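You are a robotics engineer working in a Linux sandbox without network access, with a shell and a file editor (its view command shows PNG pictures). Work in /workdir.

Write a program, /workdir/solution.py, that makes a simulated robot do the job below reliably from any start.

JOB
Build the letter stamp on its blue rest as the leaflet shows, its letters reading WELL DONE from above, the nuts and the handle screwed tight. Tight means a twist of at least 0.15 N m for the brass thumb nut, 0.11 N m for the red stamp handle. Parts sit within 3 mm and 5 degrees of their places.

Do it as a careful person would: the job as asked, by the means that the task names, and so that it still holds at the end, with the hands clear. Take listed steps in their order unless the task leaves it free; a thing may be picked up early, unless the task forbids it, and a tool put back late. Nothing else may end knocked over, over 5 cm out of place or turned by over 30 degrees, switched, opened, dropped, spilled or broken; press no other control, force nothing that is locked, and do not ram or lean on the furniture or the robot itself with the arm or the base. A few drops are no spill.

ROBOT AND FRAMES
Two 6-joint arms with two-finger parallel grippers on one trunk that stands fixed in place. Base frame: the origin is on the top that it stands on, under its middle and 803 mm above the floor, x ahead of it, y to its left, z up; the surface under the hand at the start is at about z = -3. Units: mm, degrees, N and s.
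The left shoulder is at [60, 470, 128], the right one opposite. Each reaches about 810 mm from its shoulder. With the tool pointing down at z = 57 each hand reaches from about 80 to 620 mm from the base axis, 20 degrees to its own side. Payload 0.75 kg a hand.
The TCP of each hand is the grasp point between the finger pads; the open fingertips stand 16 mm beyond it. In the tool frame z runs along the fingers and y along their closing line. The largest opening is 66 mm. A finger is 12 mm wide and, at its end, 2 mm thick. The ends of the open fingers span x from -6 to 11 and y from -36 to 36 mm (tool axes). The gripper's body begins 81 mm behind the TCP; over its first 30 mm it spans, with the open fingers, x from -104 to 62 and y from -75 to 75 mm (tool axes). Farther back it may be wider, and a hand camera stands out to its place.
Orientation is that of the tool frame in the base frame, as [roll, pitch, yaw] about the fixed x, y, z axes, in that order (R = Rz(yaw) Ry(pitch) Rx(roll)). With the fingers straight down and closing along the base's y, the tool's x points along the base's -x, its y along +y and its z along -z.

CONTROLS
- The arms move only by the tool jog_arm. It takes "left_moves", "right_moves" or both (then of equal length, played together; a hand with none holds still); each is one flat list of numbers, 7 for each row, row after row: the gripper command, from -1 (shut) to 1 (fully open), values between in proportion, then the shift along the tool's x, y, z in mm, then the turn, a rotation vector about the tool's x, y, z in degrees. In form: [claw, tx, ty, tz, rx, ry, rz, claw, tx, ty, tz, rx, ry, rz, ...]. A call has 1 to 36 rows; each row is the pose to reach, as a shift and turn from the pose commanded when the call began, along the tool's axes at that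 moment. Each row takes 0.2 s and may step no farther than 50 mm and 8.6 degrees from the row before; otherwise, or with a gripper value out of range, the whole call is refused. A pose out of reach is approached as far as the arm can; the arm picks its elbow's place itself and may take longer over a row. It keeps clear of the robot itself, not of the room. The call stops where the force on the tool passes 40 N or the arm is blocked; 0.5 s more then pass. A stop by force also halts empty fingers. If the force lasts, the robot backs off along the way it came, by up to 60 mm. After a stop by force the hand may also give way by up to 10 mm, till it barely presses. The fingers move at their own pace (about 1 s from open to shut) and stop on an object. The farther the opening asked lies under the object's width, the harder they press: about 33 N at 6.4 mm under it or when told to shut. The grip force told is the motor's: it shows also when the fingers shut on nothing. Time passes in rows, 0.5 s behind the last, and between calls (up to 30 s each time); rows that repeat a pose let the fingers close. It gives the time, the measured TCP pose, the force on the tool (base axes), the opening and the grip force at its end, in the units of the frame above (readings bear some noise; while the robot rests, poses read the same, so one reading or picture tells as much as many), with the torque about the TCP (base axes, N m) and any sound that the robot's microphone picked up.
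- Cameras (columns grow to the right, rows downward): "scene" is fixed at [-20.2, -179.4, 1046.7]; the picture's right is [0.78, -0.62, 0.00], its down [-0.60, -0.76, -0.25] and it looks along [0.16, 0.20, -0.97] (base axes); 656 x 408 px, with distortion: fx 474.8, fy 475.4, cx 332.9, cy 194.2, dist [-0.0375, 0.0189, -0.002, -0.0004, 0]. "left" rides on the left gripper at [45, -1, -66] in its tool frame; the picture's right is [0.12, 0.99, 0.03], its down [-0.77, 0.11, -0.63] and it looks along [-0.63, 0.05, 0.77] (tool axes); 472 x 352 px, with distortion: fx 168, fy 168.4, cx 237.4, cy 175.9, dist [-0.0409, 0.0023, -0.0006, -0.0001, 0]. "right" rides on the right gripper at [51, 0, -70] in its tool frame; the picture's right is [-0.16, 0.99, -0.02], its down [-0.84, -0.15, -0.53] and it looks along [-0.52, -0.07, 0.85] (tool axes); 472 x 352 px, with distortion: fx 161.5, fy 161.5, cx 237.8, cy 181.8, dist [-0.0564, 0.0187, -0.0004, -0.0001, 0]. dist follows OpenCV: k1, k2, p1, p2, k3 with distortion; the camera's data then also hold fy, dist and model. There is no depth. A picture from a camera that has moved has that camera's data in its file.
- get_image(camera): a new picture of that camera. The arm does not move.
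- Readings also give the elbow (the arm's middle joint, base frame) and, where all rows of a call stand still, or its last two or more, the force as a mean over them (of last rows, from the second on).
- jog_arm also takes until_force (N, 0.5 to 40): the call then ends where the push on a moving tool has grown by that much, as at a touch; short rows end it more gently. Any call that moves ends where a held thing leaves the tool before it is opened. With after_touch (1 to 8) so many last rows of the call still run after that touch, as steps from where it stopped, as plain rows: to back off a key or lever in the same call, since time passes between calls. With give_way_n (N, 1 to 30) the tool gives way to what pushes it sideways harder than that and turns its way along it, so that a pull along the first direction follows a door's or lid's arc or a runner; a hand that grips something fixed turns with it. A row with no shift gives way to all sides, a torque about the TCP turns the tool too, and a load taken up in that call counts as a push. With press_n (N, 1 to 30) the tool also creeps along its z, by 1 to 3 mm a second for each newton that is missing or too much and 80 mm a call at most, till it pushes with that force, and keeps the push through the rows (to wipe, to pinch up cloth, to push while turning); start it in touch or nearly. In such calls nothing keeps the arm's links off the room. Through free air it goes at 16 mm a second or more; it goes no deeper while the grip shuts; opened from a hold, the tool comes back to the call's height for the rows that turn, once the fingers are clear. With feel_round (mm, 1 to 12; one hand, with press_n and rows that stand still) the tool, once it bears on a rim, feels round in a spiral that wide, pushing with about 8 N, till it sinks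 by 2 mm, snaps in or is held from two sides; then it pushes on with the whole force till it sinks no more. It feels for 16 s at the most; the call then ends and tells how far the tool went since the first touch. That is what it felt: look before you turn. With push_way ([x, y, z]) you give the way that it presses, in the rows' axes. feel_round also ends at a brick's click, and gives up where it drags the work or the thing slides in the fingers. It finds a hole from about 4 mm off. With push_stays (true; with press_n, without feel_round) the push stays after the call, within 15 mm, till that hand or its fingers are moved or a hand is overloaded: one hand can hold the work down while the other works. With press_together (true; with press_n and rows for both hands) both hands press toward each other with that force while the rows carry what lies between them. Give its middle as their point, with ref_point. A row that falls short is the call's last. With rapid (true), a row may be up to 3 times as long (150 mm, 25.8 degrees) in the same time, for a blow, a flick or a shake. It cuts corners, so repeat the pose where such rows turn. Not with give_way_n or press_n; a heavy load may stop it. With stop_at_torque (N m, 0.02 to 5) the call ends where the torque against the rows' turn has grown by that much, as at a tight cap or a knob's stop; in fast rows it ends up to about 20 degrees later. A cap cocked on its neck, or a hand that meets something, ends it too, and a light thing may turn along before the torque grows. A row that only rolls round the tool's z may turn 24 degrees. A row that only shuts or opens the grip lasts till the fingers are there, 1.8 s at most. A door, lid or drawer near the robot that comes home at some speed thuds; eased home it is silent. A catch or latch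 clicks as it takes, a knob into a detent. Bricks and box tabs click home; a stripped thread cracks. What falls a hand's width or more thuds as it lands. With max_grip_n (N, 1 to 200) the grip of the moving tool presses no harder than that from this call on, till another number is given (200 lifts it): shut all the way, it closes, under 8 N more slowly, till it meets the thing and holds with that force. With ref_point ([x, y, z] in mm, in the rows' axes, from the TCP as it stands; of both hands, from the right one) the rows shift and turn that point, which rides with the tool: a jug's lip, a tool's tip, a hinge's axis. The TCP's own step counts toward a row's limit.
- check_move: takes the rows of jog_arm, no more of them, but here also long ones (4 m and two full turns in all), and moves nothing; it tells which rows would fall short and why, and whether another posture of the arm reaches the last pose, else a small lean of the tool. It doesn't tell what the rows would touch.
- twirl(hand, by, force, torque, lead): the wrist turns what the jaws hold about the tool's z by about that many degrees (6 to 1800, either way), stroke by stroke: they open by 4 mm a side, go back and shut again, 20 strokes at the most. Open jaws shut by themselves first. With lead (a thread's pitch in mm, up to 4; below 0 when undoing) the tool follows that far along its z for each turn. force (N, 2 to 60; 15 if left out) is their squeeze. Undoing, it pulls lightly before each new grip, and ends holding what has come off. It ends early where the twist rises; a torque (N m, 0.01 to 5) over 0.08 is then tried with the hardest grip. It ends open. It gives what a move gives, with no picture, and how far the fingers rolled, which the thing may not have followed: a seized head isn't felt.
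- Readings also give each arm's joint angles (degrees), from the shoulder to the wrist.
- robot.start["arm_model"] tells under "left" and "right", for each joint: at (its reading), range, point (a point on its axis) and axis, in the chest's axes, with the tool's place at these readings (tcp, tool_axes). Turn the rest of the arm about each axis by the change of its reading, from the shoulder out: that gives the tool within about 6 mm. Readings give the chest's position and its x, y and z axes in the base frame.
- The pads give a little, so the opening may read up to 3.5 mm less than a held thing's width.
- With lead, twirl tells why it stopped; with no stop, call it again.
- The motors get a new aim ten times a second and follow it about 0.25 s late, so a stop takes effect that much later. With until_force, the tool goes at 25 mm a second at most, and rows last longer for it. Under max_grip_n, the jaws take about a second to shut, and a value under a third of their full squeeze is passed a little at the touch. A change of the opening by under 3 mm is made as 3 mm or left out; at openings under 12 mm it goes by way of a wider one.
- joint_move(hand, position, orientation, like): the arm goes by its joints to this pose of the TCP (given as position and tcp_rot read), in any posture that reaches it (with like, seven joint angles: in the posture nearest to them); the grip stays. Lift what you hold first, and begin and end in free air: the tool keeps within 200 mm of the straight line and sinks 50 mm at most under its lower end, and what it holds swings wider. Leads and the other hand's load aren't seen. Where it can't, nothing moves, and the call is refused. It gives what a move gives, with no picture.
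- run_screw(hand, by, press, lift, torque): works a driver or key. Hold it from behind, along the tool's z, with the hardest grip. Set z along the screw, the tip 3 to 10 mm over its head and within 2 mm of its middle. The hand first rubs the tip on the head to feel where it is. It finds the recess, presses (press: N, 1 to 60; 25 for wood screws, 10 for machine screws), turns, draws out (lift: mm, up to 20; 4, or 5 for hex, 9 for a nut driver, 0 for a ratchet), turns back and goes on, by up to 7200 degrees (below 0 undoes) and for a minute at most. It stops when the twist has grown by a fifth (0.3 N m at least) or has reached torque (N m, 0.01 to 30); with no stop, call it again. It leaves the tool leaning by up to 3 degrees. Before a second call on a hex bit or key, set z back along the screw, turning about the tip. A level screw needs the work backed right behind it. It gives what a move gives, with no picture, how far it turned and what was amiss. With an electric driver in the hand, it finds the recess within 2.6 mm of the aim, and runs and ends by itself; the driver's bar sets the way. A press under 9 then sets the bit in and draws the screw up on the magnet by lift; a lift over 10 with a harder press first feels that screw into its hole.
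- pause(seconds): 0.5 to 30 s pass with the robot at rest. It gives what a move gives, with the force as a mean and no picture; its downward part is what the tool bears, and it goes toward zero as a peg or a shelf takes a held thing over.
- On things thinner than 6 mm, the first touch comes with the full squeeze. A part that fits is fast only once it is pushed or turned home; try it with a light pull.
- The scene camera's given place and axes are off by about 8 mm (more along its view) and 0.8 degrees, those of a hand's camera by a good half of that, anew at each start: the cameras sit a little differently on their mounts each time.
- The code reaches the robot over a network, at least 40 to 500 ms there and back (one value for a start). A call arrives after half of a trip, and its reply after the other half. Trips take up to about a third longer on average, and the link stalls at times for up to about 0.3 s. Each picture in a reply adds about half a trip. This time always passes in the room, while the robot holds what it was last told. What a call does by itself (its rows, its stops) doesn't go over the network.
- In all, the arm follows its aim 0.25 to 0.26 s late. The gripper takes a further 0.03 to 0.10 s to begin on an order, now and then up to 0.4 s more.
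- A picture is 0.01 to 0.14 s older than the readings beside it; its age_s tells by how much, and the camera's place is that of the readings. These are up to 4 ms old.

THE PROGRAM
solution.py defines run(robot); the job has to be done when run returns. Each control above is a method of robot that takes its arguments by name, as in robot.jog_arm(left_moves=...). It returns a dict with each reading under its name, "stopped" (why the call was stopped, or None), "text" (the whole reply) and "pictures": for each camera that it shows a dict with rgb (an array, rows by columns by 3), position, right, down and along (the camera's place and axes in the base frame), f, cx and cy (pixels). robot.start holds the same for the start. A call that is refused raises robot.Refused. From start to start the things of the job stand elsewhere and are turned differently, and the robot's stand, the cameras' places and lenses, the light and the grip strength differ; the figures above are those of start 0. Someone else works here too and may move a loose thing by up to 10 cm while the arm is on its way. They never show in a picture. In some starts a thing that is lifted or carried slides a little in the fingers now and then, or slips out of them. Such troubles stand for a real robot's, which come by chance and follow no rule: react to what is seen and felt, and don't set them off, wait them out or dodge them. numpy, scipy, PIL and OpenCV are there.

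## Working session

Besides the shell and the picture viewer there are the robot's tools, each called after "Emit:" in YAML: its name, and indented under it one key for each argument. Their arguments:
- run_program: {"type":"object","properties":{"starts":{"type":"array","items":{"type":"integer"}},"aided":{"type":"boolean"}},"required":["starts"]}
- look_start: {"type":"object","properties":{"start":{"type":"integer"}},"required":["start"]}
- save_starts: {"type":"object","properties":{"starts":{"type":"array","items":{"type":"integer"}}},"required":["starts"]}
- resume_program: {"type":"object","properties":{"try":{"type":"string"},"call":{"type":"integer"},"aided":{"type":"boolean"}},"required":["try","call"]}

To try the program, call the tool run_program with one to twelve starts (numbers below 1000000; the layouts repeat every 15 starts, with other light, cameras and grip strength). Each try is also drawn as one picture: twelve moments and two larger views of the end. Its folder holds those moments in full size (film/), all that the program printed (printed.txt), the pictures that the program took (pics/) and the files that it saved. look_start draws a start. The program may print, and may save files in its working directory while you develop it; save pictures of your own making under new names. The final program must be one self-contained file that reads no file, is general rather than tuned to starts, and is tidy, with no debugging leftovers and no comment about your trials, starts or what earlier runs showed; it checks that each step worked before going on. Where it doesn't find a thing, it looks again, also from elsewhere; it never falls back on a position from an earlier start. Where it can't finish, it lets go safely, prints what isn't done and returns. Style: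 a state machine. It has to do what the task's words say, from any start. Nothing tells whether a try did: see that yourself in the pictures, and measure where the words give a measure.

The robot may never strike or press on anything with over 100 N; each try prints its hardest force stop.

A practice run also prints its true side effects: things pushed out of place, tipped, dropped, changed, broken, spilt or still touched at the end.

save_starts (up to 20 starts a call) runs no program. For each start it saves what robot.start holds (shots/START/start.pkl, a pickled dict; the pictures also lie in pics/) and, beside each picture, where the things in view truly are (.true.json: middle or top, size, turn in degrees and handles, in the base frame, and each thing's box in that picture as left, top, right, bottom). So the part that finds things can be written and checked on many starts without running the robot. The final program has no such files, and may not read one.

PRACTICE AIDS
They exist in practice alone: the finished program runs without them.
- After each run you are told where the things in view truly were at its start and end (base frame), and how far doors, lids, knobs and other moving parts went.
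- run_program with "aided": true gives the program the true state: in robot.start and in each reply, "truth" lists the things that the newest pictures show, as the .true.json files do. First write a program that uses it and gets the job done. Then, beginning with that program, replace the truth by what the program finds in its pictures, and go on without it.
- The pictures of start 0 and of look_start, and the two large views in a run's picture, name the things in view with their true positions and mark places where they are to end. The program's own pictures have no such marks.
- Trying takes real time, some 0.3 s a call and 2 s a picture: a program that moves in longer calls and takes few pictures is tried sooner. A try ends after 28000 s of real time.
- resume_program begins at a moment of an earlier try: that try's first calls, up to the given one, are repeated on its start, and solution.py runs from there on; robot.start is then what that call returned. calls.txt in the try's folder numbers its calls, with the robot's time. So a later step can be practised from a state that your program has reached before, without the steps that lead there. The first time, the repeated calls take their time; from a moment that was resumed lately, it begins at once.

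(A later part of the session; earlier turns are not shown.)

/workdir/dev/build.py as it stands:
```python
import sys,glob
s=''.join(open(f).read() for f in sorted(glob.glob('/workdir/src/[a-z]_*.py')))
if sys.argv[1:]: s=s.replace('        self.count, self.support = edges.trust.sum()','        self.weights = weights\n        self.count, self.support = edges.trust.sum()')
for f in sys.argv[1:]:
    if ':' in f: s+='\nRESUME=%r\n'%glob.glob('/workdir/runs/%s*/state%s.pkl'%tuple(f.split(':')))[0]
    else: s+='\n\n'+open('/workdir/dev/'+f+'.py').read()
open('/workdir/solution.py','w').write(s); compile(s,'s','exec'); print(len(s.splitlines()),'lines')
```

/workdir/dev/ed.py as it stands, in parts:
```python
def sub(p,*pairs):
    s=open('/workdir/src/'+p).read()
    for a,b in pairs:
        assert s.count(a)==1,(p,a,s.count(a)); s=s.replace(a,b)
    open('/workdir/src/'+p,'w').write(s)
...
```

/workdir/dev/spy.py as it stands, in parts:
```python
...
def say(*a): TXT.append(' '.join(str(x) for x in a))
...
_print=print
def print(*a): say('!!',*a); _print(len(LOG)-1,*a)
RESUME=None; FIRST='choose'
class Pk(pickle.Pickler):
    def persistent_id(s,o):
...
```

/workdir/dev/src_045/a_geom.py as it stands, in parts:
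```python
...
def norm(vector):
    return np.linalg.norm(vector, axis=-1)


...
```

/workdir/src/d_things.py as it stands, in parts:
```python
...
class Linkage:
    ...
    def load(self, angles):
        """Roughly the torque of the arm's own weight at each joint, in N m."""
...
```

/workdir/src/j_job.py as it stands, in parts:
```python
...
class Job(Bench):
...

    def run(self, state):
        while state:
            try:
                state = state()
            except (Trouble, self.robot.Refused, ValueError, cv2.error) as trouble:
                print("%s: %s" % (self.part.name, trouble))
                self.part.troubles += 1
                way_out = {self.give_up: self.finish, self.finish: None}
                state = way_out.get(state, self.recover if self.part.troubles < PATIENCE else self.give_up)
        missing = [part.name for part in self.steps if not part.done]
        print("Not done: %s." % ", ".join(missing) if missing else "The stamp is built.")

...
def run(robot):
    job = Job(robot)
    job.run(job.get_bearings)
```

Emit:
resume_program:
  try: "050_start83"
  call: 332
  aided: true

```text
start 83: the program ran to its end; ended at 1438 s after 533 calls; force stops 0; side effects: none; picture: runs/051_start83/film.png
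truly, at the start (base frame, mm): blue stamp rest middle [190.0, 16.0, 4.0], turned -70.0 degrees; white letter frame middle [69.0, -238.0, 28.0], turned 105.0 degrees; red letter block middle [16.0, 183.0, 14.0], turned 85.0 degrees; yellow letter block middle [75.0, 327.0, 14.0], turned -6.0 degrees; green letter block middle [72.0, 290.0, 14.0], turned 177.0 degrees; green letter block middle [62.0, 179.0, 14.0], turned -10.0 degrees; blue letter block middle [69.0, 253.0, 14.0], turned 85.0 degrees; orange letter block middle [65.0, 216.0, 14.0], turned -179.0 degrees; purple letter block middle [29.0, 331.0, 14.0], turned -2.0 degrees; yellow letter block middle [23.0, 257.0, 14.0], turned -9.0 degrees; brown back plate middle [141.0, -213.0, 18.0], turned 107.0 degrees; brass thumb nut middle [-3.0, -200.0, 7.0], turned 52.0 degrees; brass thumb nut middle [36.0, -317.0, 7.0], turned -167.0 degrees; red stamp handle middle [12.0, -254.0, 21.0], turned -16.0 degrees; pink stamp middle [398.0, -571.0, 13.0], turned -69.0 degrees; cream stamp middle [367.0, -576.0, 13.0], turned 117.0 degrees
truly, at the end (base frame, mm): blue stamp rest middle [190.0, 16.0, 4.0], turned -71.0 degrees; white letter frame middle [190.0, 15.0, 27.0], turned 109.0 degrees; brown back plate middle [189.0, 16.0, 36.0], turned 109.0 degrees; brass thumb nut middle [208.0, -37.0, 43.0], turned 139.0 degrees; brass thumb nut middle [172.0, 68.0, 43.0], turned 5.0 degrees; red stamp handle middle [189.0, 16.0, 57.0], turned 166.0 degrees; blank white sheet middle [285.0, 341.0, -6.0], its own corners [[204.0, 440.0, -4.0], [219.0, 231.0, -3.0], [366.0, 242.0, -6.0], [351.0, 451.0, -6.0]], 100% lying open; stamped sheet middle [316.0, -332.0, -6.0], its own corners [[218.0, -226.0, -4.0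], [213.0, -438.0, -6.0], [418.0, -440.0, -3.0], [417.0, -225.0, -6.0]], 100% lying open; red ink pad lid middle [473.0, 370.0, 6.0], turned to -0.0 degrees (shut 0.0, open 178.0); red ink pad middle [473.0, 369.0, -1.0], turned -85.0 degrees; stamp parts board middle [83.0, -234.0, 2.0], turned -75.0 degrees; letter board middle [45.0, 255.0, 2.0], turned -95.0 degrees; black letter block middle [25.0, 294.0, 14.0], turned -95.0 degrees; yellow slip middle [256.0, 571.0, -6.0], its own corners [[207.0, 647.0, -3.0], [200.0, 499.0, -6.0], [304.0, 494.0, -3.0], [312.0, 642.0, -6.0]], 100% lying open; pink letter block middle [19.0, 220.0, 14.0], turned -95.0 degrees; violet ink pad lid middle [282.0, -587.0, 6.0], turned to -0.0 degrees (shut 0.0, open 178.0)
truly, parts that move: red ink pad lid turns from 0 (shut) to 178 (open) degrees: -0 at the start, -0 to -0 on the way, -0 at the end; violet ink pad lid turns from 0 (shut) to 178 (open) degrees: -0 at the start, -0 to -0 on the way, -0 at the end
865 The stamp is built.
calls 866 pics 65 (1713 39) real 1776 cpu 27
```

```bash
cd /workdir && cat > dev/gr.py <<'E'
import sys,re,pickle,glob,numpy as np
# per hard grip: notches, torques, hand offsets, true nut yaw change
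for d in sorted(sum((glob.glob('/workdir/runs/%s*'%a) for a in sys.argv[1:] if a!='-s'),[])):
    L=pickle.load(open(d+'/log.pkl','rb')); print(d[-11:]); cur=[]; hard=False; rows=[]
    def truth(i,step):
        while 0<i<len(L) and L[i][0]!='get_image': i+=step
        return L[i][2].get('truth',[]) if i<len(L) else []
    for l in open(d+'/say.txt'):
        w=l.split()
        if l.startswith('  twist') and hard: cur.append((int(w[1]),int(w[2]),float(w[6]),np.array(l.split('(')[-1].strip(')\n').split(),float),np.array(l.split('(')[-2].strip(') \n').split(),float)))
        if l.startswith('  claw'):
            if cur:
                p=np.array(L[cur[0][0]][2]['right_position'][:2]); y=[]
                for T in (truth(cur[0][0],-1),truth(cur[-1][0],1)):
                    y+=[t['yaw'] for t in T if ('thumb nut' in t['name'] or 'handle' in t['name']) and 'yaw' in t and np.linalg.norm(t['centre'][:2]-p)<20][:1]
                O=np.array([c[3] for c in cur]); F=np.array([c[4] for c in cur])
                rows.append('  %d turn %d true %s M %s | xy %.1f dz %.1f..%.1f F %.0f'%(cur[0][0],sum(c[1] for c in cur),'%d'%((y[0]-y[1]+10)%360-10) if len(y)==2 else '?',' '.join('%d'%round(100*c[2]) for c in cur),np.linalg.norm(O[:,:2],axis=1).max(),O[:,2].min(),O[:,2].max(),np.linalg.norm(F[:,:2],axis=1).max()))
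            cur=[]; hard=w[2]=='0' and float(w[4])>18
        if l.startswith(('SEAT','CARRY')): hard=False
        if l.startswith('RELEASE') and rows:
            if '-s' in sys.argv: print(' ',len(rows),w[1],rows[-1])
            else: print('\n'.join(rows)); print(' ',w[1],'tight')
            rows=[]
E
python dev/gr.py 051
```

```text
051_start83
  401 turn 312 true 315 M 5 -1 1 3 3 0 -1 1 2 7 0 5 0 4 2 0 5 2 4 2 | xy 1.6 dz 19.7..23.3 F 5
  427 turn 306 true 306 M 3 3 4 4 2 1 -1 4 2 1 2 7 3 -3 7 3 0 | xy 1.2 dz 18.7..20.4 F 7
  452 turn 288 true 274 M 5 5 8 5 3 2 5 0 7 4 5 3 7 13 14 15 14 15 24 22 | xy 1.0 dz 19.5..21.0 F 7
  480 turn 36 true 6 M 18 11 8 -2 17 20 | xy 1.6 dz 18.1..18.9 F 5
  493 turn 36 true 4 M 21 16 18 6 2 7 | xy 1.0 dz 16.4..17.5 F 4
  505 turn 36 true 8 M 22 22 22 20 6 7 | xy 4.1 dz 19.1..20.4 F 7
  nut tight
  518 turn 18 true 1 M 4 19 30 | xy 2.4 dz 16.6..16.9 F 6
  591 turn 246 true 244 M 6 7 7 6 10 13 8 6 7 6 9 5 9 7 8 9 11 6 10 14 10 12 12 | xy 1.6 dz 19.9..20.7 F 4
  620 turn 36 true 25 M -5 7 13 10 14 8 | xy 1.1 dz 20.0..20.0 F 3
  632 turn 36 true 35 M 10 11 14 15 11 10 | xy 1.7 dz 18.6..18.8 F 3
  643 turn 36 true 35 M 11 7 11 8 8 12 | xy 1.7 dz 19.6..19.8 F 3
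  654 turn 54 true 53 M 12 10 13 12 10 11 16 | xy 0.6 dz 20.0..20.1 F 3
  667 turn 36 true 20 M 5 4 16 13 12 10 | xy 1.4 dz 18.8..18.9 F 4
  678 turn 36 true 35 M 11 14 13 15 15 15 | xy 1.6 dz 20.2..20.4 F 3
  689 turn 36 true 34 M 8 11 14 14 12 14 | xy 1.6 dz 18.5..18.6 F 4
  700 turn 36 true 34 M 15 17 18 14 18 17 | xy 1.3 dz 20.9..21.1 F 3
  711 turn 36 true 34 M 17 13 16 16 19 14 | xy 1.0 dz 20.3..20.4 F 4
  722 turn 36 true 32 M 15 21 16 25 18 19 | xy 1.2 dz 20.2..20.3 F 2
  733 turn 36 true 9 M 15 13 6 8 17 21 | xy 1.6 dz 19.8..20.1 F 5
  744 turn 36 true 33 M 20 20 24 21 20 21 | xy 1.1 dz 20.8..20.9 F 3
  nut tight
  755 turn 24 true 15 M 19 24 24 27 | xy 3.2 dz 20.2..20.5 F 3
  767 turn 36 true 0 M 3 22 28 23 13 3 | xy 3.8 dz 20.2..20.4 F 5
  778 turn 36 true 1 M 7 22 24 16 14 8 | xy 2.7 dz 20.2..20.5 F 2
  nut tight
  789 turn 30 true -1 M 6 20 21 24 3 | xy 1.5 dz 20.6..22.2 F 4
  handle tight
```

```bash
cd /workdir && python - <<'E'
exec(open('/workdir/dev/ed.py').read())
sub('j_job.py',
('''    def run(self, state):
        while state:''','''    def run(self, state):
        """Whatever goes wrong in a state leads to a recovery, and at last to letting go."""
        while state:'''),
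('except (Trouble, self.robot.Refused, ValueError, cv2.error) as trouble','except Exception as trouble'))
s=open('/workdir/dev/spy.py').read()
s=s.replace("def print(*a): say('!!',*a); _print(len(LOG)-1,*a)","def print(*a):\n    say('!!',*a); _print(len(LOG)-1,*a)\n    if sys.exc_info()[1] is not None and not isinstance(sys.exc_info()[1],Trouble): say(traceback.format_exc()); _print(traceback.format_exc()[-400:])")
open('/workdir/dev/spy.py','w').write(s)
E
python dev/build.py && cp solution.py dev/clean_052.py && rm -rf dev/src_052 && cp -r src dev/src_052 && python -m pyflakes solution.py
```

```text
1923 lines
python3.13: No module named pyflakes
```

Emit:
run_program:
  starts: [89,90,91,92,93,94,95,96,97,98]

```text
start 89: the program ran to its end; ended at 1398 s after 754 calls; force stops 0; side effects: none; picture: runs/052_start89/film.png
truly, at the start (base frame, mm): blue stamp rest middle [102.0, -15.0, 6.0], turned -90.0 degrees; white letter frame middle [77.0, -281.0, 31.0], turned 71.0 degrees; red letter block middle [122.0, 167.0, 16.0], turned -4.0 degrees; yellow letter block middle [72.0, 133.0, 16.0], turned -1.0 degrees; green letter block middle [84.0, 283.0, 16.0], turned -3.0 degrees; green letter block middle [131.0, 280.0, 16.0], turned -1.0 degrees; blue letter block middle [120.0, 129.0, 16.0], turned -95.0 degrees; orange letter block middle [78.0, 208.0, 16.0], turned 88.0 degrees; purple letter block middle [125.0, 204.0, 16.0], turned 86.0 degrees; yellow letter block middle [129.0, 242.0, 16.0], turned -2.0 degrees; brown back plate middle [166.0, -296.0, 20.0], turned 84.0 degrees; brass thumb nut middle [45.0, -195.0, 9.0], turned -94.0 degrees; brass thumb nut middle [5.0, -301.0, 9.0], turned 129.0 degrees; red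 stamp handle middle [25.0, -248.0, 23.0], turned -78.0 degrees; letter stamp leaflet middle [476.0, -9.0, 120.0], turned -83.0 degrees; blank white sheet middle [290.0, 305.0, -5.0], its own corners [[209.0, 405.0, -2.0], [224.0, 195.0, -1.0], [371.0, 206.0, -5.0], [356.0, 415.0, -5.0]], 100% lying open
truly, at the end (base frame, mm): blue stamp rest middle [132.0, -25.0, 6.0], turned -88.0 degrees; white letter frame middle [132.0, -25.0, 29.0], turned 92.0 degrees; red letter block middle [147.0, 5.0, 19.0], turned -88.0 degrees; yellow letter block middle [147.0, -14.0, 19.0], turned -88.0 degrees; green letter block middle [149.0, -54.0, 19.0], turned -88.0 degrees; green letter block middle [148.0, -34.0, 19.0], turned -88.0 degrees; blue letter block middle [115.0, 4.0, 19.0], turned -88.0 degrees; orange letter block middle [115.0, -16.0, 19.0], turned 92.0 degrees; purple letter block middle [115.0, -35.0, 19.0], turned 92.0 degrees; yellow letter block middle [116.0, -55.0, 19.0], turned -88.0 degrees; brown back plate middle [131.0, -24.0, 39.0], turned 91.0 degrees; brass thumb nut middle [130.0, 32.0, 45.0], turned 164.0 degrees; brass thumb nut middle [133.0, -82.0, 46.0], turned -33.0 degrees; red stamp handle middle [131.0, -24.0, 60.0], turned -96.0 degrees; blank white sheet middle [290.0, 305.0, -5.0], its own corners [[209.0, 405.0, -2.0], [224.0, 195.0, -1.0], [371.0, 206.0, -5.0], [356.0, 415.0, -5.0]], 100% lying open; stamped sheet middle [320.0, -368.0, -5.0], its own corners [[222.0, -262.0, -2.0], [218.0, -474.0, -5.0], [422.0, -476.0, -1.0], [422.0, -261.0, -5.0]], 100% lying open
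truly, parts that move: red ink pad lid turns from 0 (shut) to 178 (open) degrees: -0 at the start, -0 to -0 on the way, -0 at the end
The stamp is built.

start 90: the program ran to its end; ended at 1251 s after 669 calls; force stops 0; side effects: none; picture: runs/052_start90/film.png
truly, at the start (base frame, mm): blue stamp rest middle [206.0, -38.0, 8.0], turned -110.0 degrees; white letter frame middle [72.0, -256.0, 33.0], turned 95.0 degrees; red letter block middle [139.0, 132.0, 18.0], turned 102.0 degrees; yellow letter block middle [78.0, 195.0, 18.0], turned 102.0 degrees; green letter block middle [124.0, 205.0, 18.0], turned 102.0 degrees; green letter block middle [116.0, 242.0, 18.0], turned 108.0 degrees; blue letter block middle [131.0, 168.0, 18.0], turned -75.0 degrees; orange letter block middle [93.0, 122.0, 18.0], turned 18.0 degrees; purple letter block middle [108.0, 279.0, 18.0], turned -168.0 degrees; yellow letter block middle [62.0, 269.0, 18.0], turned 102.0 degrees; brown back plate middle [150.0, -249.0, 22.0], turned 95.0 degrees; brass thumb nut middle [17.0, -215.0, 11.0], turned -69.0 degrees; brass thumb nut middle [17.0, -316.0, 11.0], turned 168.0 degrees; red stamp handle middle [17.0, -272.0, 26.0], turned 123.0 degrees; letter stamp leaflet middle [549.0, -12.0, 126.0], turned -96.0 degrees; blank white sheet middle [296.0, 299.0, -2.0], its own corners [[213.0, 397.0, 0.0], [231.0, 188.0, 1.0], [379.0, 200.0, -2.0], [361.0, 410.0, -2.0]], 100% lying open
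truly, at the end (base frame, mm): blue stamp rest middle [206.0, -37.0, 8.0], turned -110.0 degrees; white letter frame middle [206.0, -37.0, 31.0], turned 69.0 degrees; red letter block middle [232.0, -16.0, 21.0], turned -111.0 degrees; yellow letter block middle [181.0, -59.0, 21.0], turned -111.0 degrees; green letter block middle [211.0, -70.0, 21.0], turned -109.0 degrees; green letter block middle [218.0, -52.0, 21.0], turned -111.0 degrees; blue letter block middle [202.0, -4.0, 21.0], turned -111.0 degrees; orange letter block middle [195.0, -23.0, 21.0], turned 68.0 degrees; purple letter block middle [188.0, -41.0, 21.0], turned 70.0 degrees; yellow letter block middle [225.0, -34.0, 21.0], turned -111.0 degrees; brown back plate middle [206.0, -36.0, 41.0], turned 69.0 degrees; brass thumb nut middle [187.0, -90.0, 48.0], turned 72.0 degrees; brass thumb nut middle [226.0, 15.0, 47.0], turned 72.0 degrees; red stamp handle middle [206.0, -36.0, 62.0], turned 96.0 degrees; blank white sheet middle [296.0, 299.0, -2.0], its own corners [[213.0, 397.0, 0.0], [231.0, 188.0, 1.0], [379.0, 200.0, -2.0], [361.0, 410.0, -2.0]], 100% lying open; stamped sheet middle [336.0, -374.0, -2.0], its own corners [[237.0, -269.0, 0.0], [235.0, -482.0, -2.0], [440.0, -481.0, 1.0], [436.0, -266.0, -2.0]], 100% lying open
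truly, parts that move: red ink pad lid turns from 0 (shut) to 178 (open) degrees: -0 at the start, -0 to -0 on the way, -0 at the end
The stamp is built.

start 91: the program ran to its end; ended at 1209 s after 717 calls; force stops 0; side effects: none; picture: runs/052_start91/film.png
truly, at the start (base frame, mm): blue stamp rest middle [217.0, -26.0, 7.0], turned -96.0 degrees; white letter frame middle [77.0, -248.0, 33.0], turned 101.0 degrees; red letter block middle [88.0, 172.0, 18.0], turned 8.0 degrees; yellow letter block middle [85.0, 210.0, 18.0], turned 95.0 degrees; green letter block middle [37.0, 206.0, 18.0], turned 95.0 degrees; green letter block middle [82.0, 249.0, 18.0], turned -173.0 degrees; blue letter block middle [78.0, 288.0, 18.0], turned 95.0 degrees; orange letter block middle [30.0, 283.0, 18.0], turned 95.0 degrees; purple letter block middle [92.0, 133.0, 18.0], turned 179.0 degrees; yellow letter block middle [43.0, 129.0, 18.0], turned 178.0 degrees; brown back plate middle [156.0, -233.0, 22.0], turned 101.0 degrees; brass thumb nut middle [5.0, -203.0, 10.0], turned 5.0 degrees; brass thumb nut middle [27.0, -317.0, 10.0], turned 67.0 degrees; red stamp handle middle [21.0, -272.0, 25.0], turned 81.0 degrees; red ink pad lid middle [446.0, 346.0, 9.0], turned to -0.0 degrees (shut 0.0, open 178.0); red ink pad middle [446.0, 345.0, 2.0], turned -86.0 degrees
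truly, at the end (base frame, mm): blue stamp rest middle [217.0, -26.0, 7.0], turned -96.0 degrees; white letter frame middle [217.0, -25.0, 31.0], turned 84.0 degrees; red letter block middle [237.0, 3.0, 20.0], turned -96.0 degrees; yellow letter block middle [197.0, -54.0, 21.0], turned -97.0 degrees; green letter block middle [233.0, -37.0, 21.0], turned -96.0 degrees; green letter block middle [230.0, -57.0, 21.0], turned -96.0 degrees; blue letter block middle [204.0, 6.0, 20.0], turned -96.0 degrees; orange letter block middle [202.0, -14.0, 20.0], turned 83.0 degrees; purple letter block middle [200.0, -33.0, 21.0], turned 84.0 degrees; yellow letter block middle [235.0, -17.0, 20.0], turned -95.0 degrees; brown back plate middle [216.0, -24.0, 41.0], turned 84.0 degrees; brass thumb nut middle [211.0, -83.0, 48.0], turned -126.0 degrees; brass thumb nut middle [223.0, 33.0, 48.0], turned 20.0 degrees; red stamp handle middle [217.0, -24.0, 63.0], turned -137.0 degrees; blank white sheet middle [283.0, 326.0, -3.0], its own corners [[197.0, 421.0, -1.0], [222.0, 213.0, 0.0], [369.0, 231.0, -3.0], [344.0, 439.0, -3.0]], 100% lying open; stamped sheet middle [347.0, -344.0, -3.0], its own corners [[244.0, -243.0, -1.0], [250.0, -456.0, -3.0], [454.0, -448.0, 0.0], [443.0, -233.0, -3.0]], 100% lying open
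truly, parts that move: red ink pad lid turns from 0 (shut) to 178 (open) degrees: -0 at the start, -0 to -0 on the way, -0 at the end
The stamp is built.

start 92: the program ran to its end; ended at 19 s after 15 calls; force stops 0; side effects: none; picture: runs/052_start92/film.png
truly, at the start (base frame, mm): blue stamp rest middle [155.0, -11.0, 9.0], turned -80.0 degrees; white letter frame middle [108.0, -255.0, 33.0], turned 86.0 degrees; red letter block middle [132.0, 178.0, 19.0], turned -93.0 degrees; yellow letter block middle [82.0, 289.0, 19.0], turned 89.0 degrees; green letter block middle [86.0, 139.0, 19.0], turned -4.0 degrees; green letter block middle [131.0, 216.0, 19.0], turned -94.0 degrees; blue letter block middle [129.0, 291.0, 19.0], turned 92.0 degrees; orange letter block middle [130.0, 253.0, 19.0], turned -83.0 degrees; purple letter block middle [84.0, 214.0, 19.0], turned -87.0 degrees; yellow letter block middle [133.0, 141.0, 19.0], turned 179.0 degrees; brown back plate middle [194.0, -262.0, 23.0], turned 82.0 degrees; brass thumb nut middle [52.0, -195.0, 12.0], turned -77.0 degrees; brass thumb nut middle [46.0, -321.0, 12.0], turned 143.0 degrees; red stamp handle middle [48.0, -251.0, 26.0], turned 4.0 degrees; letter stamp leaflet middle [543.0, 44.0, 129.0], turned -80.0 degrees; pink letter block middle [85.0, 177.0, 19.0], turned -88.0 degrees
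truly, at the end (base frame, mm): blue stamp rest middle [155.0, -11.0, 9.0], turned -80.0 degrees; white letter frame middle [108.0, -255.0, 33.0], turned 86.0 degrees; red letter block middle [132.0, 178.0, 19.0], turned -93.0 degrees; yellow letter block middle [82.0, 289.0, 19.0], turned 89.0 degrees; green letter block middle [86.0, 139.0, 19.0], turned -4.0 degrees; green letter block middle [131.0, 216.0, 19.0], turned -94.0 degrees; blue letter block middle [129.0, 291.0, 19.0], turned 92.0 degrees; orange letter block middle [130.0, 253.0, 19.0], turned -83.0 degrees; purple letter block middle [84.0, 214.0, 19.0], turned -87.0 degrees; yellow letter block middle [133.0, 141.0, 19.0], turned 179.0 degrees; brown back plate middle [194.0, -262.0, 23.0], turned 82.0 degrees; brass thumb nut middle [52.0, -195.0, 12.0], turned -77.0 degrees; brass thumb nut middle [46.0, -321.0, 12.0], turned 143.0 degrees; red stamp handle middle [48.0, -251.0, 26.0], turned 4.0 degrees; letter stamp leaflet middle [543.0, 44.0, 129.0], turned -80.0 degrees; pink letter block middle [85.0, 177.0, 19.0], turned -88.0 degrees
rest: a place is out of the right hand's reach
rest: a place is out of the right hand's reach
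rest: a place is out of the right hand's reach
rest: a place is out of the right hand's reach
rest: a place is out of the right hand's reach
rest: a place is out of the right hand's reach
rest: a place is out of the right hand's reach
rest: a place is out of the right hand's reach
rest: a place is out of the right hand's reach
Not done: frame, letter W, letter E, letter L, letter L, letter D, letter O, letter N, letter E, plate, nut, nut, handle.

start 93: the program ran to its end; ended at 1272 s after 741 calls; force stops 0; side effects: none; picture: runs/052_start93/film.png
truly, at the start (base frame, mm): blue stamp rest middle [169.0, -11.0, 9.0], turned -92.0 degrees; white letter frame middle [104.0, -245.0, 35.0], turned 84.0 degrees; red letter block middle [123.0, 175.0, 20.0], turned 99.0 degrees; yellow letter block middle [59.0, 286.0, 20.0], turned -171.0 degrees; green letter block middle [128.0, 136.0, 20.0], turned 102.0 degrees; green letter block middle [118.0, 214.0, 20.0], turned -77.0 degrees; blue letter block middle [79.0, 130.0, 20.0], turned -85.0 degrees; orange letter block middle [113.0, 253.0, 20.0], turned -179.0 degrees; purple letter block middle [108.0, 292.0, 20.0], turned 8.0 degrees; yellow letter block middle [69.0, 208.0, 20.0], turned 1.0 degrees; brown back plate middle [182.0, -260.0, 24.0], turned 91.0 degrees; brass thumb nut middle [48.0, -183.0, 12.0], turned 117.0 degrees; brass thumb nut middle [37.0, -308.0, 12.0], turned 144.0 degrees; red stamp handle middle [17.0, -251.0, 27.0], turned 155.0 degrees; letter stamp leaflet middle [487.0, 5.0, 131.0], turned -81.0 degrees; blank white sheet middle [287.0, 328.0, -2.0], its own corners [[202.0, 424.0, 1.0], [226.0, 215.0, 2.0], [373.0, 232.0, -2.0], [349.0, 441.0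, -2.0]], 100% lying open
truly, at the end (base frame, mm): blue stamp rest middle [168.0, -11.0, 9.0], turned -92.0 degrees; white letter frame middle [168.0, -11.0, 33.0], turned 87.0 degrees; red letter block middle [186.0, 19.0, 22.0], turned -93.0 degrees; yellow letter block middle [150.0, -41.0, 23.0], turned -93.0 degrees; green letter block middle [183.0, -43.0, 23.0], turned -93.0 degrees; green letter block middle [184.0, -22.0, 22.0], turned -93.0 degrees; blue letter block middle [153.0, 21.0, 22.0], turned -93.0 degrees; orange letter block middle [152.0, 0.0, 22.0], turned 87.0 degrees; purple letter block middle [151.0, -21.0, 22.0], turned -93.0 degrees; yellow letter block middle [185.0, -1.0, 22.0], turned -93.0 degrees; brown back plate middle [168.0, -10.0, 43.0], turned 87.0 degrees; brass thumb nut middle [165.0, -70.0, 51.0], turned 149.0 degrees; brass thumb nut middle [171.0, 48.0, 50.0], turned 163.0 degrees; red stamp handle middle [168.0, -10.0, 66.0], turned -14.0 degrees; blank white sheet middle [287.0, 328.0, -2.0], its own corners [[202.0, 424.0, 1.0], [226.0, 215.0, 2.0], [373.0, 232.0, -2.0], [349.0, 441.0, -2.0]], 100% lying open; stamped sheet middle [347.0, -343.0, -2.0], its own corners [[244.0, -241.0, 0.0], [249.0, -454.0, -2.0], [453.0, -447.0, 1.0], [444.0, -232.0, -2.0]], 100% lying open
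truly, parts that move: red ink pad lid turns from 0 (shut) to 178 (open) degrees: -0 at the start, -0 to -0 on the way, -0 at the end
The stamp is built.

start 94: the program ran to its end; ended at 2475 s after 1230 calls; force stops 0; side effects: none; picture: runs/052_start94/film.png
truly, at the start (base frame, mm): blue stamp rest middle [143.0, 28.0, 1.0], turned -103.0 degrees; white letter frame middle [89.0, -247.0, 26.0], turned 100.0 degrees; red letter block middle [84.0, 323.0, 11.0], turned -93.0 degrees; yellow letter block middle [40.0, 245.0, 11.0], turned 0.0 degrees; green letter block middle [92.0, 171.0, 11.0], turned -179.0 degrees; green letter block middle [86.0, 285.0, 11.0], turned 93.0 degrees; blue letter block middle [88.0, 247.0, 11.0], turned -3.0 degrees; orange letter block middle [37.0, 321.0, 11.0], turned -173.0 degrees; purple letter block middle [90.0, 209.0, 11.0], turned 96.0 degrees; yellow letter block middle [44.0, 169.0, 11.0], turned -85.0 degrees; brown back plate middle [183.0, -229.0, 16.0], turned -88.0 degrees; brass thumb nut middle [12.0, -223.0, 4.0], turned 142.0 degrees; brass thumb nut middle [32.0, -316.0, 4.0], turned -5.0 degrees; red stamp handle middle [34.0, -265.0, 19.0], turned -174.0 degrees; cream stamp middle [389.0, -520.0, 10.0], turned 104.0 degrees; cream stamp cap middle [389.0, -520.0, -4.0], turned 104.0 degrees
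truly, at the end (base frame, mm): blue stamp rest middle [143.0, 28.0, 1.0], turned -103.0 degrees; white letter frame middle [143.0, 28.0, 24.0], turned 77.0 degrees; brown back plate middle [143.0, 29.0, 35.0], turned -103.0 degrees; brass thumb nut middle [156.0, 84.0, 41.0], turned 86.0 degrees; brass thumb nut middle [134.0, -104.0, 1.0], turned 178.0 degrees; red stamp handle middle [33.0, -266.0, 19.0], turned -175.0 degrees; blank white sheet middle [289.0, 328.0, -9.0], its own corners [[205.0, 426.0, -7.0], [225.0, 217.0, -6.0], [372.0, 231.0, -9.0], [352.0, 440.0, -9.0]], 100% lying open; stamped sheet middle [335.0, -344.0, -9.0], its own corners [[234.0, -240.0, -7.0], [235.0, -453.0, -9.0], [439.0, -450.0, -6.0], [434.0, -235.0, -9.0]], 100% lying open; red ink pad lid middle [453.0, 311.0, 2.0], turned to -0.0 degrees (shut 0.0, open 178.0); red ink pad middle [453.0, 310.0, -4.0], turned -78.0 degrees; stamp parts board middle [107.0, -249.0, -1.0], turned -77.0 degrees; letter board middle [63.0, 246.0, -1.0], turned -87.0 degrees; cream stamp middle [389.0, -520.0, 10.0], turned 104.0 degrees; cream stamp cap middle [389.0, -520.0, -4.0], turned 104.0 degrees; violet ink pad lid middle [237.0, -548.0, 2.0], turned to -0.0 degrees (shut 0.0, open 178.0); black letter block middle [37.0, 283.0, 11.0], turned -87.0 degrees
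truly, parts that move: red ink pad lid turns from 0 (shut) to 178 (open) degrees: -0 at the start, -0 to -0 on the way, -0 at the end; violet ink pad lid turns from 0 (shut) to 178 (open) degrees: -0 at the start, -0 to -0 on the way, -0 at the end
nut: stopped in row 23 (right hand): the held thing left the tool; the commanded pose is now the measured one
nut: the nut is nowhere to be seen
nut: the nut is nowhere to be seen
nut: the nut is nowhere to be seen
nut: the nut is nowhere to be seen
nut: it is no longer where it lay
nut: it is no longer where it lay
nut: it is no longer where it lay
Not done: nut, handle.

start 95: the program ran to its end; ended at 1296 s after 738 calls; force stops 0; side effects: none; picture: runs/052_start95/film.png
truly, at the start (base frame, mm): blue stamp rest middle [157.0, -57.0, 8.0], turned -99.0 degrees; white letter frame middle [74.0, -257.0, 34.0], turned 90.0 degrees; red letter block middle [95.0, 230.0, 19.0], turned 89.0 degrees; yellow letter block middle [89.0, 110.0, 19.0], turned -9.0 degrees; green letter block middle [39.0, 113.0, 19.0], turned 87.0 degrees; green letter block middle [91.0, 150.0, 19.0], turned -88.0 degrees; blue letter block middle [43.0, 193.0, 19.0], turned -9.0 degrees; orange letter block middle [48.0, 273.0, 19.0], turned 175.0 degrees; purple letter block middle [93.0, 190.0, 19.0], turned 0.0 degrees; yellow letter block middle [98.0, 270.0, 19.0], turned 177.0 degrees; brown back plate middle [156.0, -267.0, 23.0], turned 100.0 degrees; brass thumb nut middle [-2.0, -199.0, 11.0], turned -157.0 degrees; brass thumb nut middle [-1.0, -319.0, 11.0], turned -112.0 degrees; red stamp handle middle [-2.0, -259.0, 27.0], turned -37.0 degrees; letter stamp leaflet middle [488.0, -52.0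, 123.0], turned -84.0 degrees; blank white sheet middle [308.0, 299.0, -3.0], its own corners [[228.0, 399.0, -1.0], [240.0, 190.0, 0.0], [387.0, 198.0, -3.0], [376.0, 408.0, -3.0]], 100% lying open
truly, at the end (base frame, mm): blue stamp rest middle [156.0, -56.0, 8.0], turned -100.0 degrees; white letter frame middle [156.0, -56.0, 32.0], turned 80.0 degrees; red letter block middle [178.0, -28.0, 21.0], turned -100.0 degrees; yellow letter block middle [175.0, -48.0, 22.0], turned -100.0 degrees; green letter block middle [167.0, -89.0, 22.0], turned -100.0 degrees; green letter block middle [171.0, -69.0, 22.0], turned -100.0 degrees; blue letter block middle [144.0, -22.0, 21.0], turned -100.0 degrees; orange letter block middle [141.0, -42.0, 22.0], turned -100.0 degrees; purple letter block middle [137.0, -63.0, 22.0], turned -100.0 degrees; yellow letter block middle [134.0, -84.0, 22.0], turned -100.0 degrees; brown back plate middle [155.0, -55.0, 43.0], turned 80.0 degrees; brass thumb nut middle [166.0, 4.0, 50.0], turned 37.0 degrees; brass thumb nut middle [146.0, -115.0, 50.0], turned 57.0 degrees; red stamp handle middle [155.0, -55.0, 66.0], turned 76.0 degrees; blank white sheet middle [308.0, 299.0, -3.0], its own corners [[228.0, 399.0, -1.0], [240.0, 190.0, 0.0], [387.0, 198.0, -3.0], [376.0, 408.0, -3.0]], 100% lying open; stamped sheet middle [327.0, -375.0, -3.0], its own corners [[231.0, -267.0, -1.0], [222.0, -479.0, -3.0], [427.0, -485.0, 0.0], [430.0, -270.0, -3.0]], 100% lying open
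truly, parts that move: red ink pad lid turns from 0 (shut) to 178 (open) degrees: -0 at the start, -0 to -0 on the way, -0 at the end
The stamp is built.

start 96: the program ran to its end; ended at 1225 s after 732 calls; force stops 0; side effects: none; picture: runs/052_start96/film.png
truly, at the start (base frame, mm): blue stamp rest middle [185.0, -26.0, 5.0], turned -104.0 degrees; white letter frame middle [86.0, -262.0, 29.0], turned 94.0 degrees; red letter block middle [83.0, 224.0, 15.0], turned -65.0 degrees; yellow letter block middle [112.0, 154.0, 15.0], turned 23.0 degrees; green letter block middle [54.0, 171.0, 15.0], turned 115.0 degrees; green letter block middle [26.0, 241.0, 15.0], turned 112.0 degrees; blue letter block middle [126.0, 120.0, 15.0], turned 117.0 degrees; orange letter block middle [98.0, 189.0, 15.0], turned 28.0 degrees; purple letter block middle [83.0, 102.0, 15.0], turned 118.0 degrees; yellow letter block middle [69.0, 258.0, 15.0], turned -63.0 degrees; brown back plate middle [163.0, -263.0, 19.0], turned -84.0 degrees; brass thumb nut middle [31.0, -216.0, 8.0], turned -120.0 degrees; brass thumb nut middle [37.0, -327.0, 8.0], turned 102.0 degrees; red stamp handle middle [30.0, -258.0, 22.0], turned -129.0 degrees; letter stamp leaflet middle [492.0, -29.0, 117.0], turned -93.0 degrees; blank white sheet middle [280.0, 322.0, -5.0], its own corners [[198.0, 421.0, -3.0], [215.0, 212.0, -2.0], [362.0, 224.0, -6.0], [345.0, 433.0, -6.0]], 100% lying open
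truly, at the end (base frame, mm): blue stamp rest middle [185.0, -26.0, 5.0], turned -104.0 degrees; white letter frame middle [185.0, -26.0, 28.0], turned 76.0 degrees; red letter block middle [207.0, -2.0, 18.0], turned -104.0 degrees; yellow letter block middle [203.0, -21.0, 18.0], turned -104.0 degrees; green letter block middle [198.0, -39.0, 18.0], turned -105.0 degrees; green letter block middle [193.0, -59.0, 18.0], turned -104.0 degrees; blue letter block middle [176.0, 6.0, 18.0], turned -104.0 degrees; orange letter block middle [172.0, -13.0, 18.0], turned 76.0 degrees; purple letter block middle [167.0, -32.0, 18.0], turned 76.0 degrees; yellow letter block middle [162.0, -51.0, 18.0], turned -105.0 degrees; brown back plate middle [184.0, -25.0, 38.0], turned -104.0 degrees; brass thumb nut middle [171.0, -81.0, 45.0], turned 97.0 degrees; brass thumb nut middle [198.0, 28.0, 44.0], turned -11.0 degrees; red stamp handle middle [184.0, -25.0, 59.0], turned -27.0 degrees; blank white sheet middle [280.0, 322.0, -5.0], its own corners [[198.0, 421.0, -3.0], [215.0, 212.0, -2.0], [362.0, 224.0, -6.0], [345.0, 433.0, -6.0]], 100% lying open; stamped sheet middle [316.0, -350.0, -5.0], its own corners [[218.0, -245.0, -3.0], [215.0, -457.0, -6.0], [419.0, -458.0, -2.0], [417.0, -243.0, -6.0]], 100% lying open
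truly, parts that move: red ink pad lid turns from 0 (shut) to 178 (open) degrees: -0 at the start, -0 to -0 on the way, -0 at the end
The stamp is built.

start 97: the program ran to its end; ended at 1067 s after 650 calls; force stops 0; side effects: none; picture: runs/052_start97/film.png
truly, at the start (base frame, mm): blue stamp rest middle [198.0, 14.0, 2.0], turned -101.0 degrees; white letter frame middle [60.0, -261.0, 27.0], turned 88.0 degrees; red letter block middle [137.0, 302.0, 13.0], turned -176.0 degrees; yellow letter block middle [88.0, 229.0, 13.0], turned -6.0 degrees; green letter block middle [85.0, 155.0, 13.0], turned -177.0 degrees; green letter block middle [91.0, 303.0, 13.0], turned -92.0 degrees; blue letter block middle [134.0, 227.0, 13.0], turned 174.0 degrees; orange letter block middle [133.0, 190.0, 13.0], turned -2.0 degrees; purple letter block middle [131.0, 153.0, 13.0], turned -94.0 degrees; yellow letter block middle [136.0, 264.0, 13.0], turned -178.0 degrees; brown back plate middle [140.0, -258.0, 17.0], turned 84.0 degrees; brass thumb nut middle [10.0, -188.0, 6.0], turned 36.0 degrees; brass thumb nut middle [6.0, -286.0, 6.0], turned 53.0 degrees; red stamp handle middle [4.0, -244.0, 20.0], turned 74.0 degrees; blank white sheet middle [313.0, 338.0, -8.0], its own corners [[237.0, 441.0, -5.0], [242.0, 231.0, -4.0], [390.0, 235.0, -8.0], [384.0, 445.0, -8.0]], 100% lying open; letter stamp leaflet middle [569.0, -45.0, 119.0], turned -98.0 degrees
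truly, at the end (base frame, mm): blue stamp rest middle [198.0, 14.0, 2.0], turned -101.0 degrees; white letter frame middle [198.0, 15.0, 25.0], turned 79.0 degrees; red letter block middle [219.0, 40.0, 15.0], turned -101.0 degrees; yellow letter block middle [177.0, -11.0, 15.0], turned -101.0 degrees; green letter block middle [208.0, -17.0, 15.0], turned -101.0 degrees; green letter block middle [212.0, 2.0, 15.0], turned -101.0 degrees; blue letter block middle [188.0, 46.0, 15.0], turned -101.0 degrees; orange letter block middle [185.0, 27.0, 15.0], turned -101.0 degrees; purple letter block middle [181.0, 8.0, 15.0], turned -101.0 degrees; yellow letter block middle [216.0, 21.0, 15.0], turned -101.0 degrees; brown back plate middle [198.0, 16.0, 35.0], turned 79.0 degrees; brass thumb nut middle [187.0, -40.0, 42.0], turned -75.0 degrees; brass thumb nut middle [209.0, 69.0, 41.0], turned -17.0 degrees; red stamp handle middle [198.0, 16.0, 56.0], turned 29.0 degrees; blank white sheet middle [313.0, 338.0, -8.0], its own corners [[237.0, 441.0, -5.0], [242.0, 231.0, -4.0], [390.0, 235.0, -8.0], [384.0, 445.0, -8.0]], 100% lying open; stamped sheet middle [315.0, -336.0, -8.0], its own corners [[221.0, -225.0, -5.0], [208.0, -437.0, -8.0], [412.0, -448.0, -4.0], [421.0, -234.0, -8.0]], 100% lying open
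The stamp is built.

start 98: the program ran to its end; ended at 1294 s after 750 calls; force stops 0; side effects: none; picture: runs/052_start98/film.png
truly, at the start (base frame, mm): blue stamp rest middle [190.0, 16.0, 4.0], turned -70.0 degrees; white letter frame middle [69.0, -238.0, 28.0], turned 105.0 degrees; red letter block middle [16.0, 183.0, 14.0], turned 85.0 degrees; yellow letter block middle [75.0, 327.0, 14.0], turned -6.0 degrees; green letter block middle [72.0, 290.0, 14.0], turned 177.0 degrees; green letter block middle [62.0, 179.0, 14.0], turned -10.0 degrees; blue letter block middle [69.0, 253.0, 14.0], turned 85.0 degrees; orange letter block middle [65.0, 216.0, 14.0], turned -179.0 degrees; purple letter block middle [29.0, 331.0, 14.0], turned -2.0 degrees; yellow letter block middle [23.0, 257.0, 14.0], turned -9.0 degrees; brown back plate middle [141.0, -213.0, 18.0], turned 107.0 degrees; brass thumb nut middle [-3.0, -200.0, 7.0], turned 52.0 degrees; brass thumb nut middle [36.0, -317.0, 7.0], turned -167.0 degrees; red stamp handle middle [12.0, -254.0, 21.0], turned -16.0 degrees; pink stamp middle [398.0, -571.0, 13.0], turned -69.0 degrees; cream stamp middle [367.0, -576.0, 13.0], turned 117.0 degrees
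truly, at the end (base frame, mm): blue stamp rest middle [190.0, 16.0, 4.0], turned -71.0 degrees; white letter frame middle [190.0, 16.0, 27.0], turned 108.0 degrees; red letter block middle [195.0, 48.0, 17.0], turned -72.0 degrees; yellow letter block middle [201.0, 30.0, 17.0], turned -72.0 degrees; green letter block middle [208.0, 11.0, 17.0], turned -71.0 degrees; green letter block middle [213.0, -7.0, 17.0], turned -72.0 degrees; blue letter block middle [165.0, 38.0, 17.0], turned -72.0 degrees; orange letter block middle [172.0, 20.0, 17.0], turned 107.0 degrees; purple letter block middle [177.0, 1.0, 17.0], turned -72.0 degrees; yellow letter block middle [184.0, -17.0, 17.0], turned -72.0 degrees; brown back plate middle [189.0, 16.0, 36.0], turned 108.0 degrees; brass thumb nut middle [207.0, -37.0, 43.0], turned 152.0 degrees; brass thumb nut middle [172.0, 68.0, 43.0], turned 8.0 degrees; red stamp handle middle [189.0, 16.0, 57.0], turned -173.0 degrees; blank white sheet middle [285.0, 341.0, -6.0], its own corners [[204.0, 440.0, -4.0], [219.0, 231.0, -3.0], [366.0, 242.0, -6.0], [351.0, 451.0, -6.0]], 100% lying open; stamped sheet middle [316.0, -332.0, -6.0], its own corners [[218.0, -226.0, -4.0], [213.0, -438.0, -6.0], [418.0, -440.0, -3.0], [417.0, -225.0, -6.0]], 100% lying open
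truly, parts that move: red ink pad lid turns from 0 (shut) to 178 (open) degrees: -0 at the start, -0 to -0 on the way, -0 at the end
The stamp is built.
```

```bash
cd /workdir && ls && ls src dev runs | head -200 && wc -l src/*.py
```

```text
dev
pics
runs
shots
solution.py
src
start0
v
dev:
at.py
b1.py
base0.py
build.py
c1.py
c2.py
calls.py
cl.py
clean_045.py
clean_052.py
crop.py
d0.py
d1.py
dr.py
dump.py
ed.py
ev.py
evall.sh
f1.py
f2.py
f3.py
fg.py
fit0.py
g1.py
gr.py
h1.py
h2.py
h3.py
h4.py
h5.py
k1.py
k2.py
kin0.py
l1.py
l2.py
lib.py
m1.py
m2.pkl
m2.py
m3.py
mont.py
n1.py
n2.py
n3.py
n4.py
n5.py
n6.py
n7.py
n8.py
nutfit.py
plot.py
pp.py
pull.py
pull2.py
r1.py
rec.py
replay.py
sc.py
show.py
show2.py
spy.py
src_024
src_032
src_041
src_045
src_052
st.py
stop2.py
sum.py
t.py
thr.py
tr.py
trace.py
tt.py
v1.py
v2.py
v3.py
v4.py
v5.py
v6.py
walk.py
x1.py
x2.py
x3.py
x4.py
x5.py
x6.py
x7.py
x8.py
x9.py
xa.py
xb.py
xc.py
xd.py
xe.py
xf.py
xg.py
xh.py
xi.py
xj.py
xk.py

runs:
002_start1
003_start0
004_start0
005_start0
006_start0
006_start3
007_start3
008_start3
009_start1
009_start12
009_start13
009_start14
009_start2
009_start3
009_start4
009_start5
009_start6
009_start7
009_start8
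009_start9
010_start1
011_start1
011_start4
012_start2
013_start2
014_start3
015_start3
016_start3
017_start3
018_start1
018_start14
019_start14
020_start14
021_start14
022_start14
023_start14
024_start20
024_start21
024_start22
025_start23
025_start24
025_start25
025_start26
026_start23
027_start23
028_start23
029_start23
030_start23
031_start23
032_start29
032_start34
032_start38
033_start29
034_start29
035_start44
035_start49
036_start49
037_start49
038_start49
039_start51
039_start53
039_start56
040_start34
040_start56
041_start60
041_start61
041_start62
041_start63
042_start65
042_start67
042_start68
042_start69
042_start70
042_start72
042_start73
042_start74
043_start60
043_start61
043_start62
043_start68
043_start69
043_start70
044_start23
044_start64
044_start65
044_start66
044_start68
044_start71
044_start72
044_start73
045_start75
045_start76
045_start77
045_start78
045_start79
045_start80
  217 src/a_geom.py
  136 src/b_parts.py
   63 src/c_belief.py
  134 src/d_things.py
  153 src/e_view.py
  207 src/f_hand.py
  150 src/g_find.py
  159 src/h_parts.py
  210 src/i_bench.py
  494 src/j_job.py
 1923 total
```

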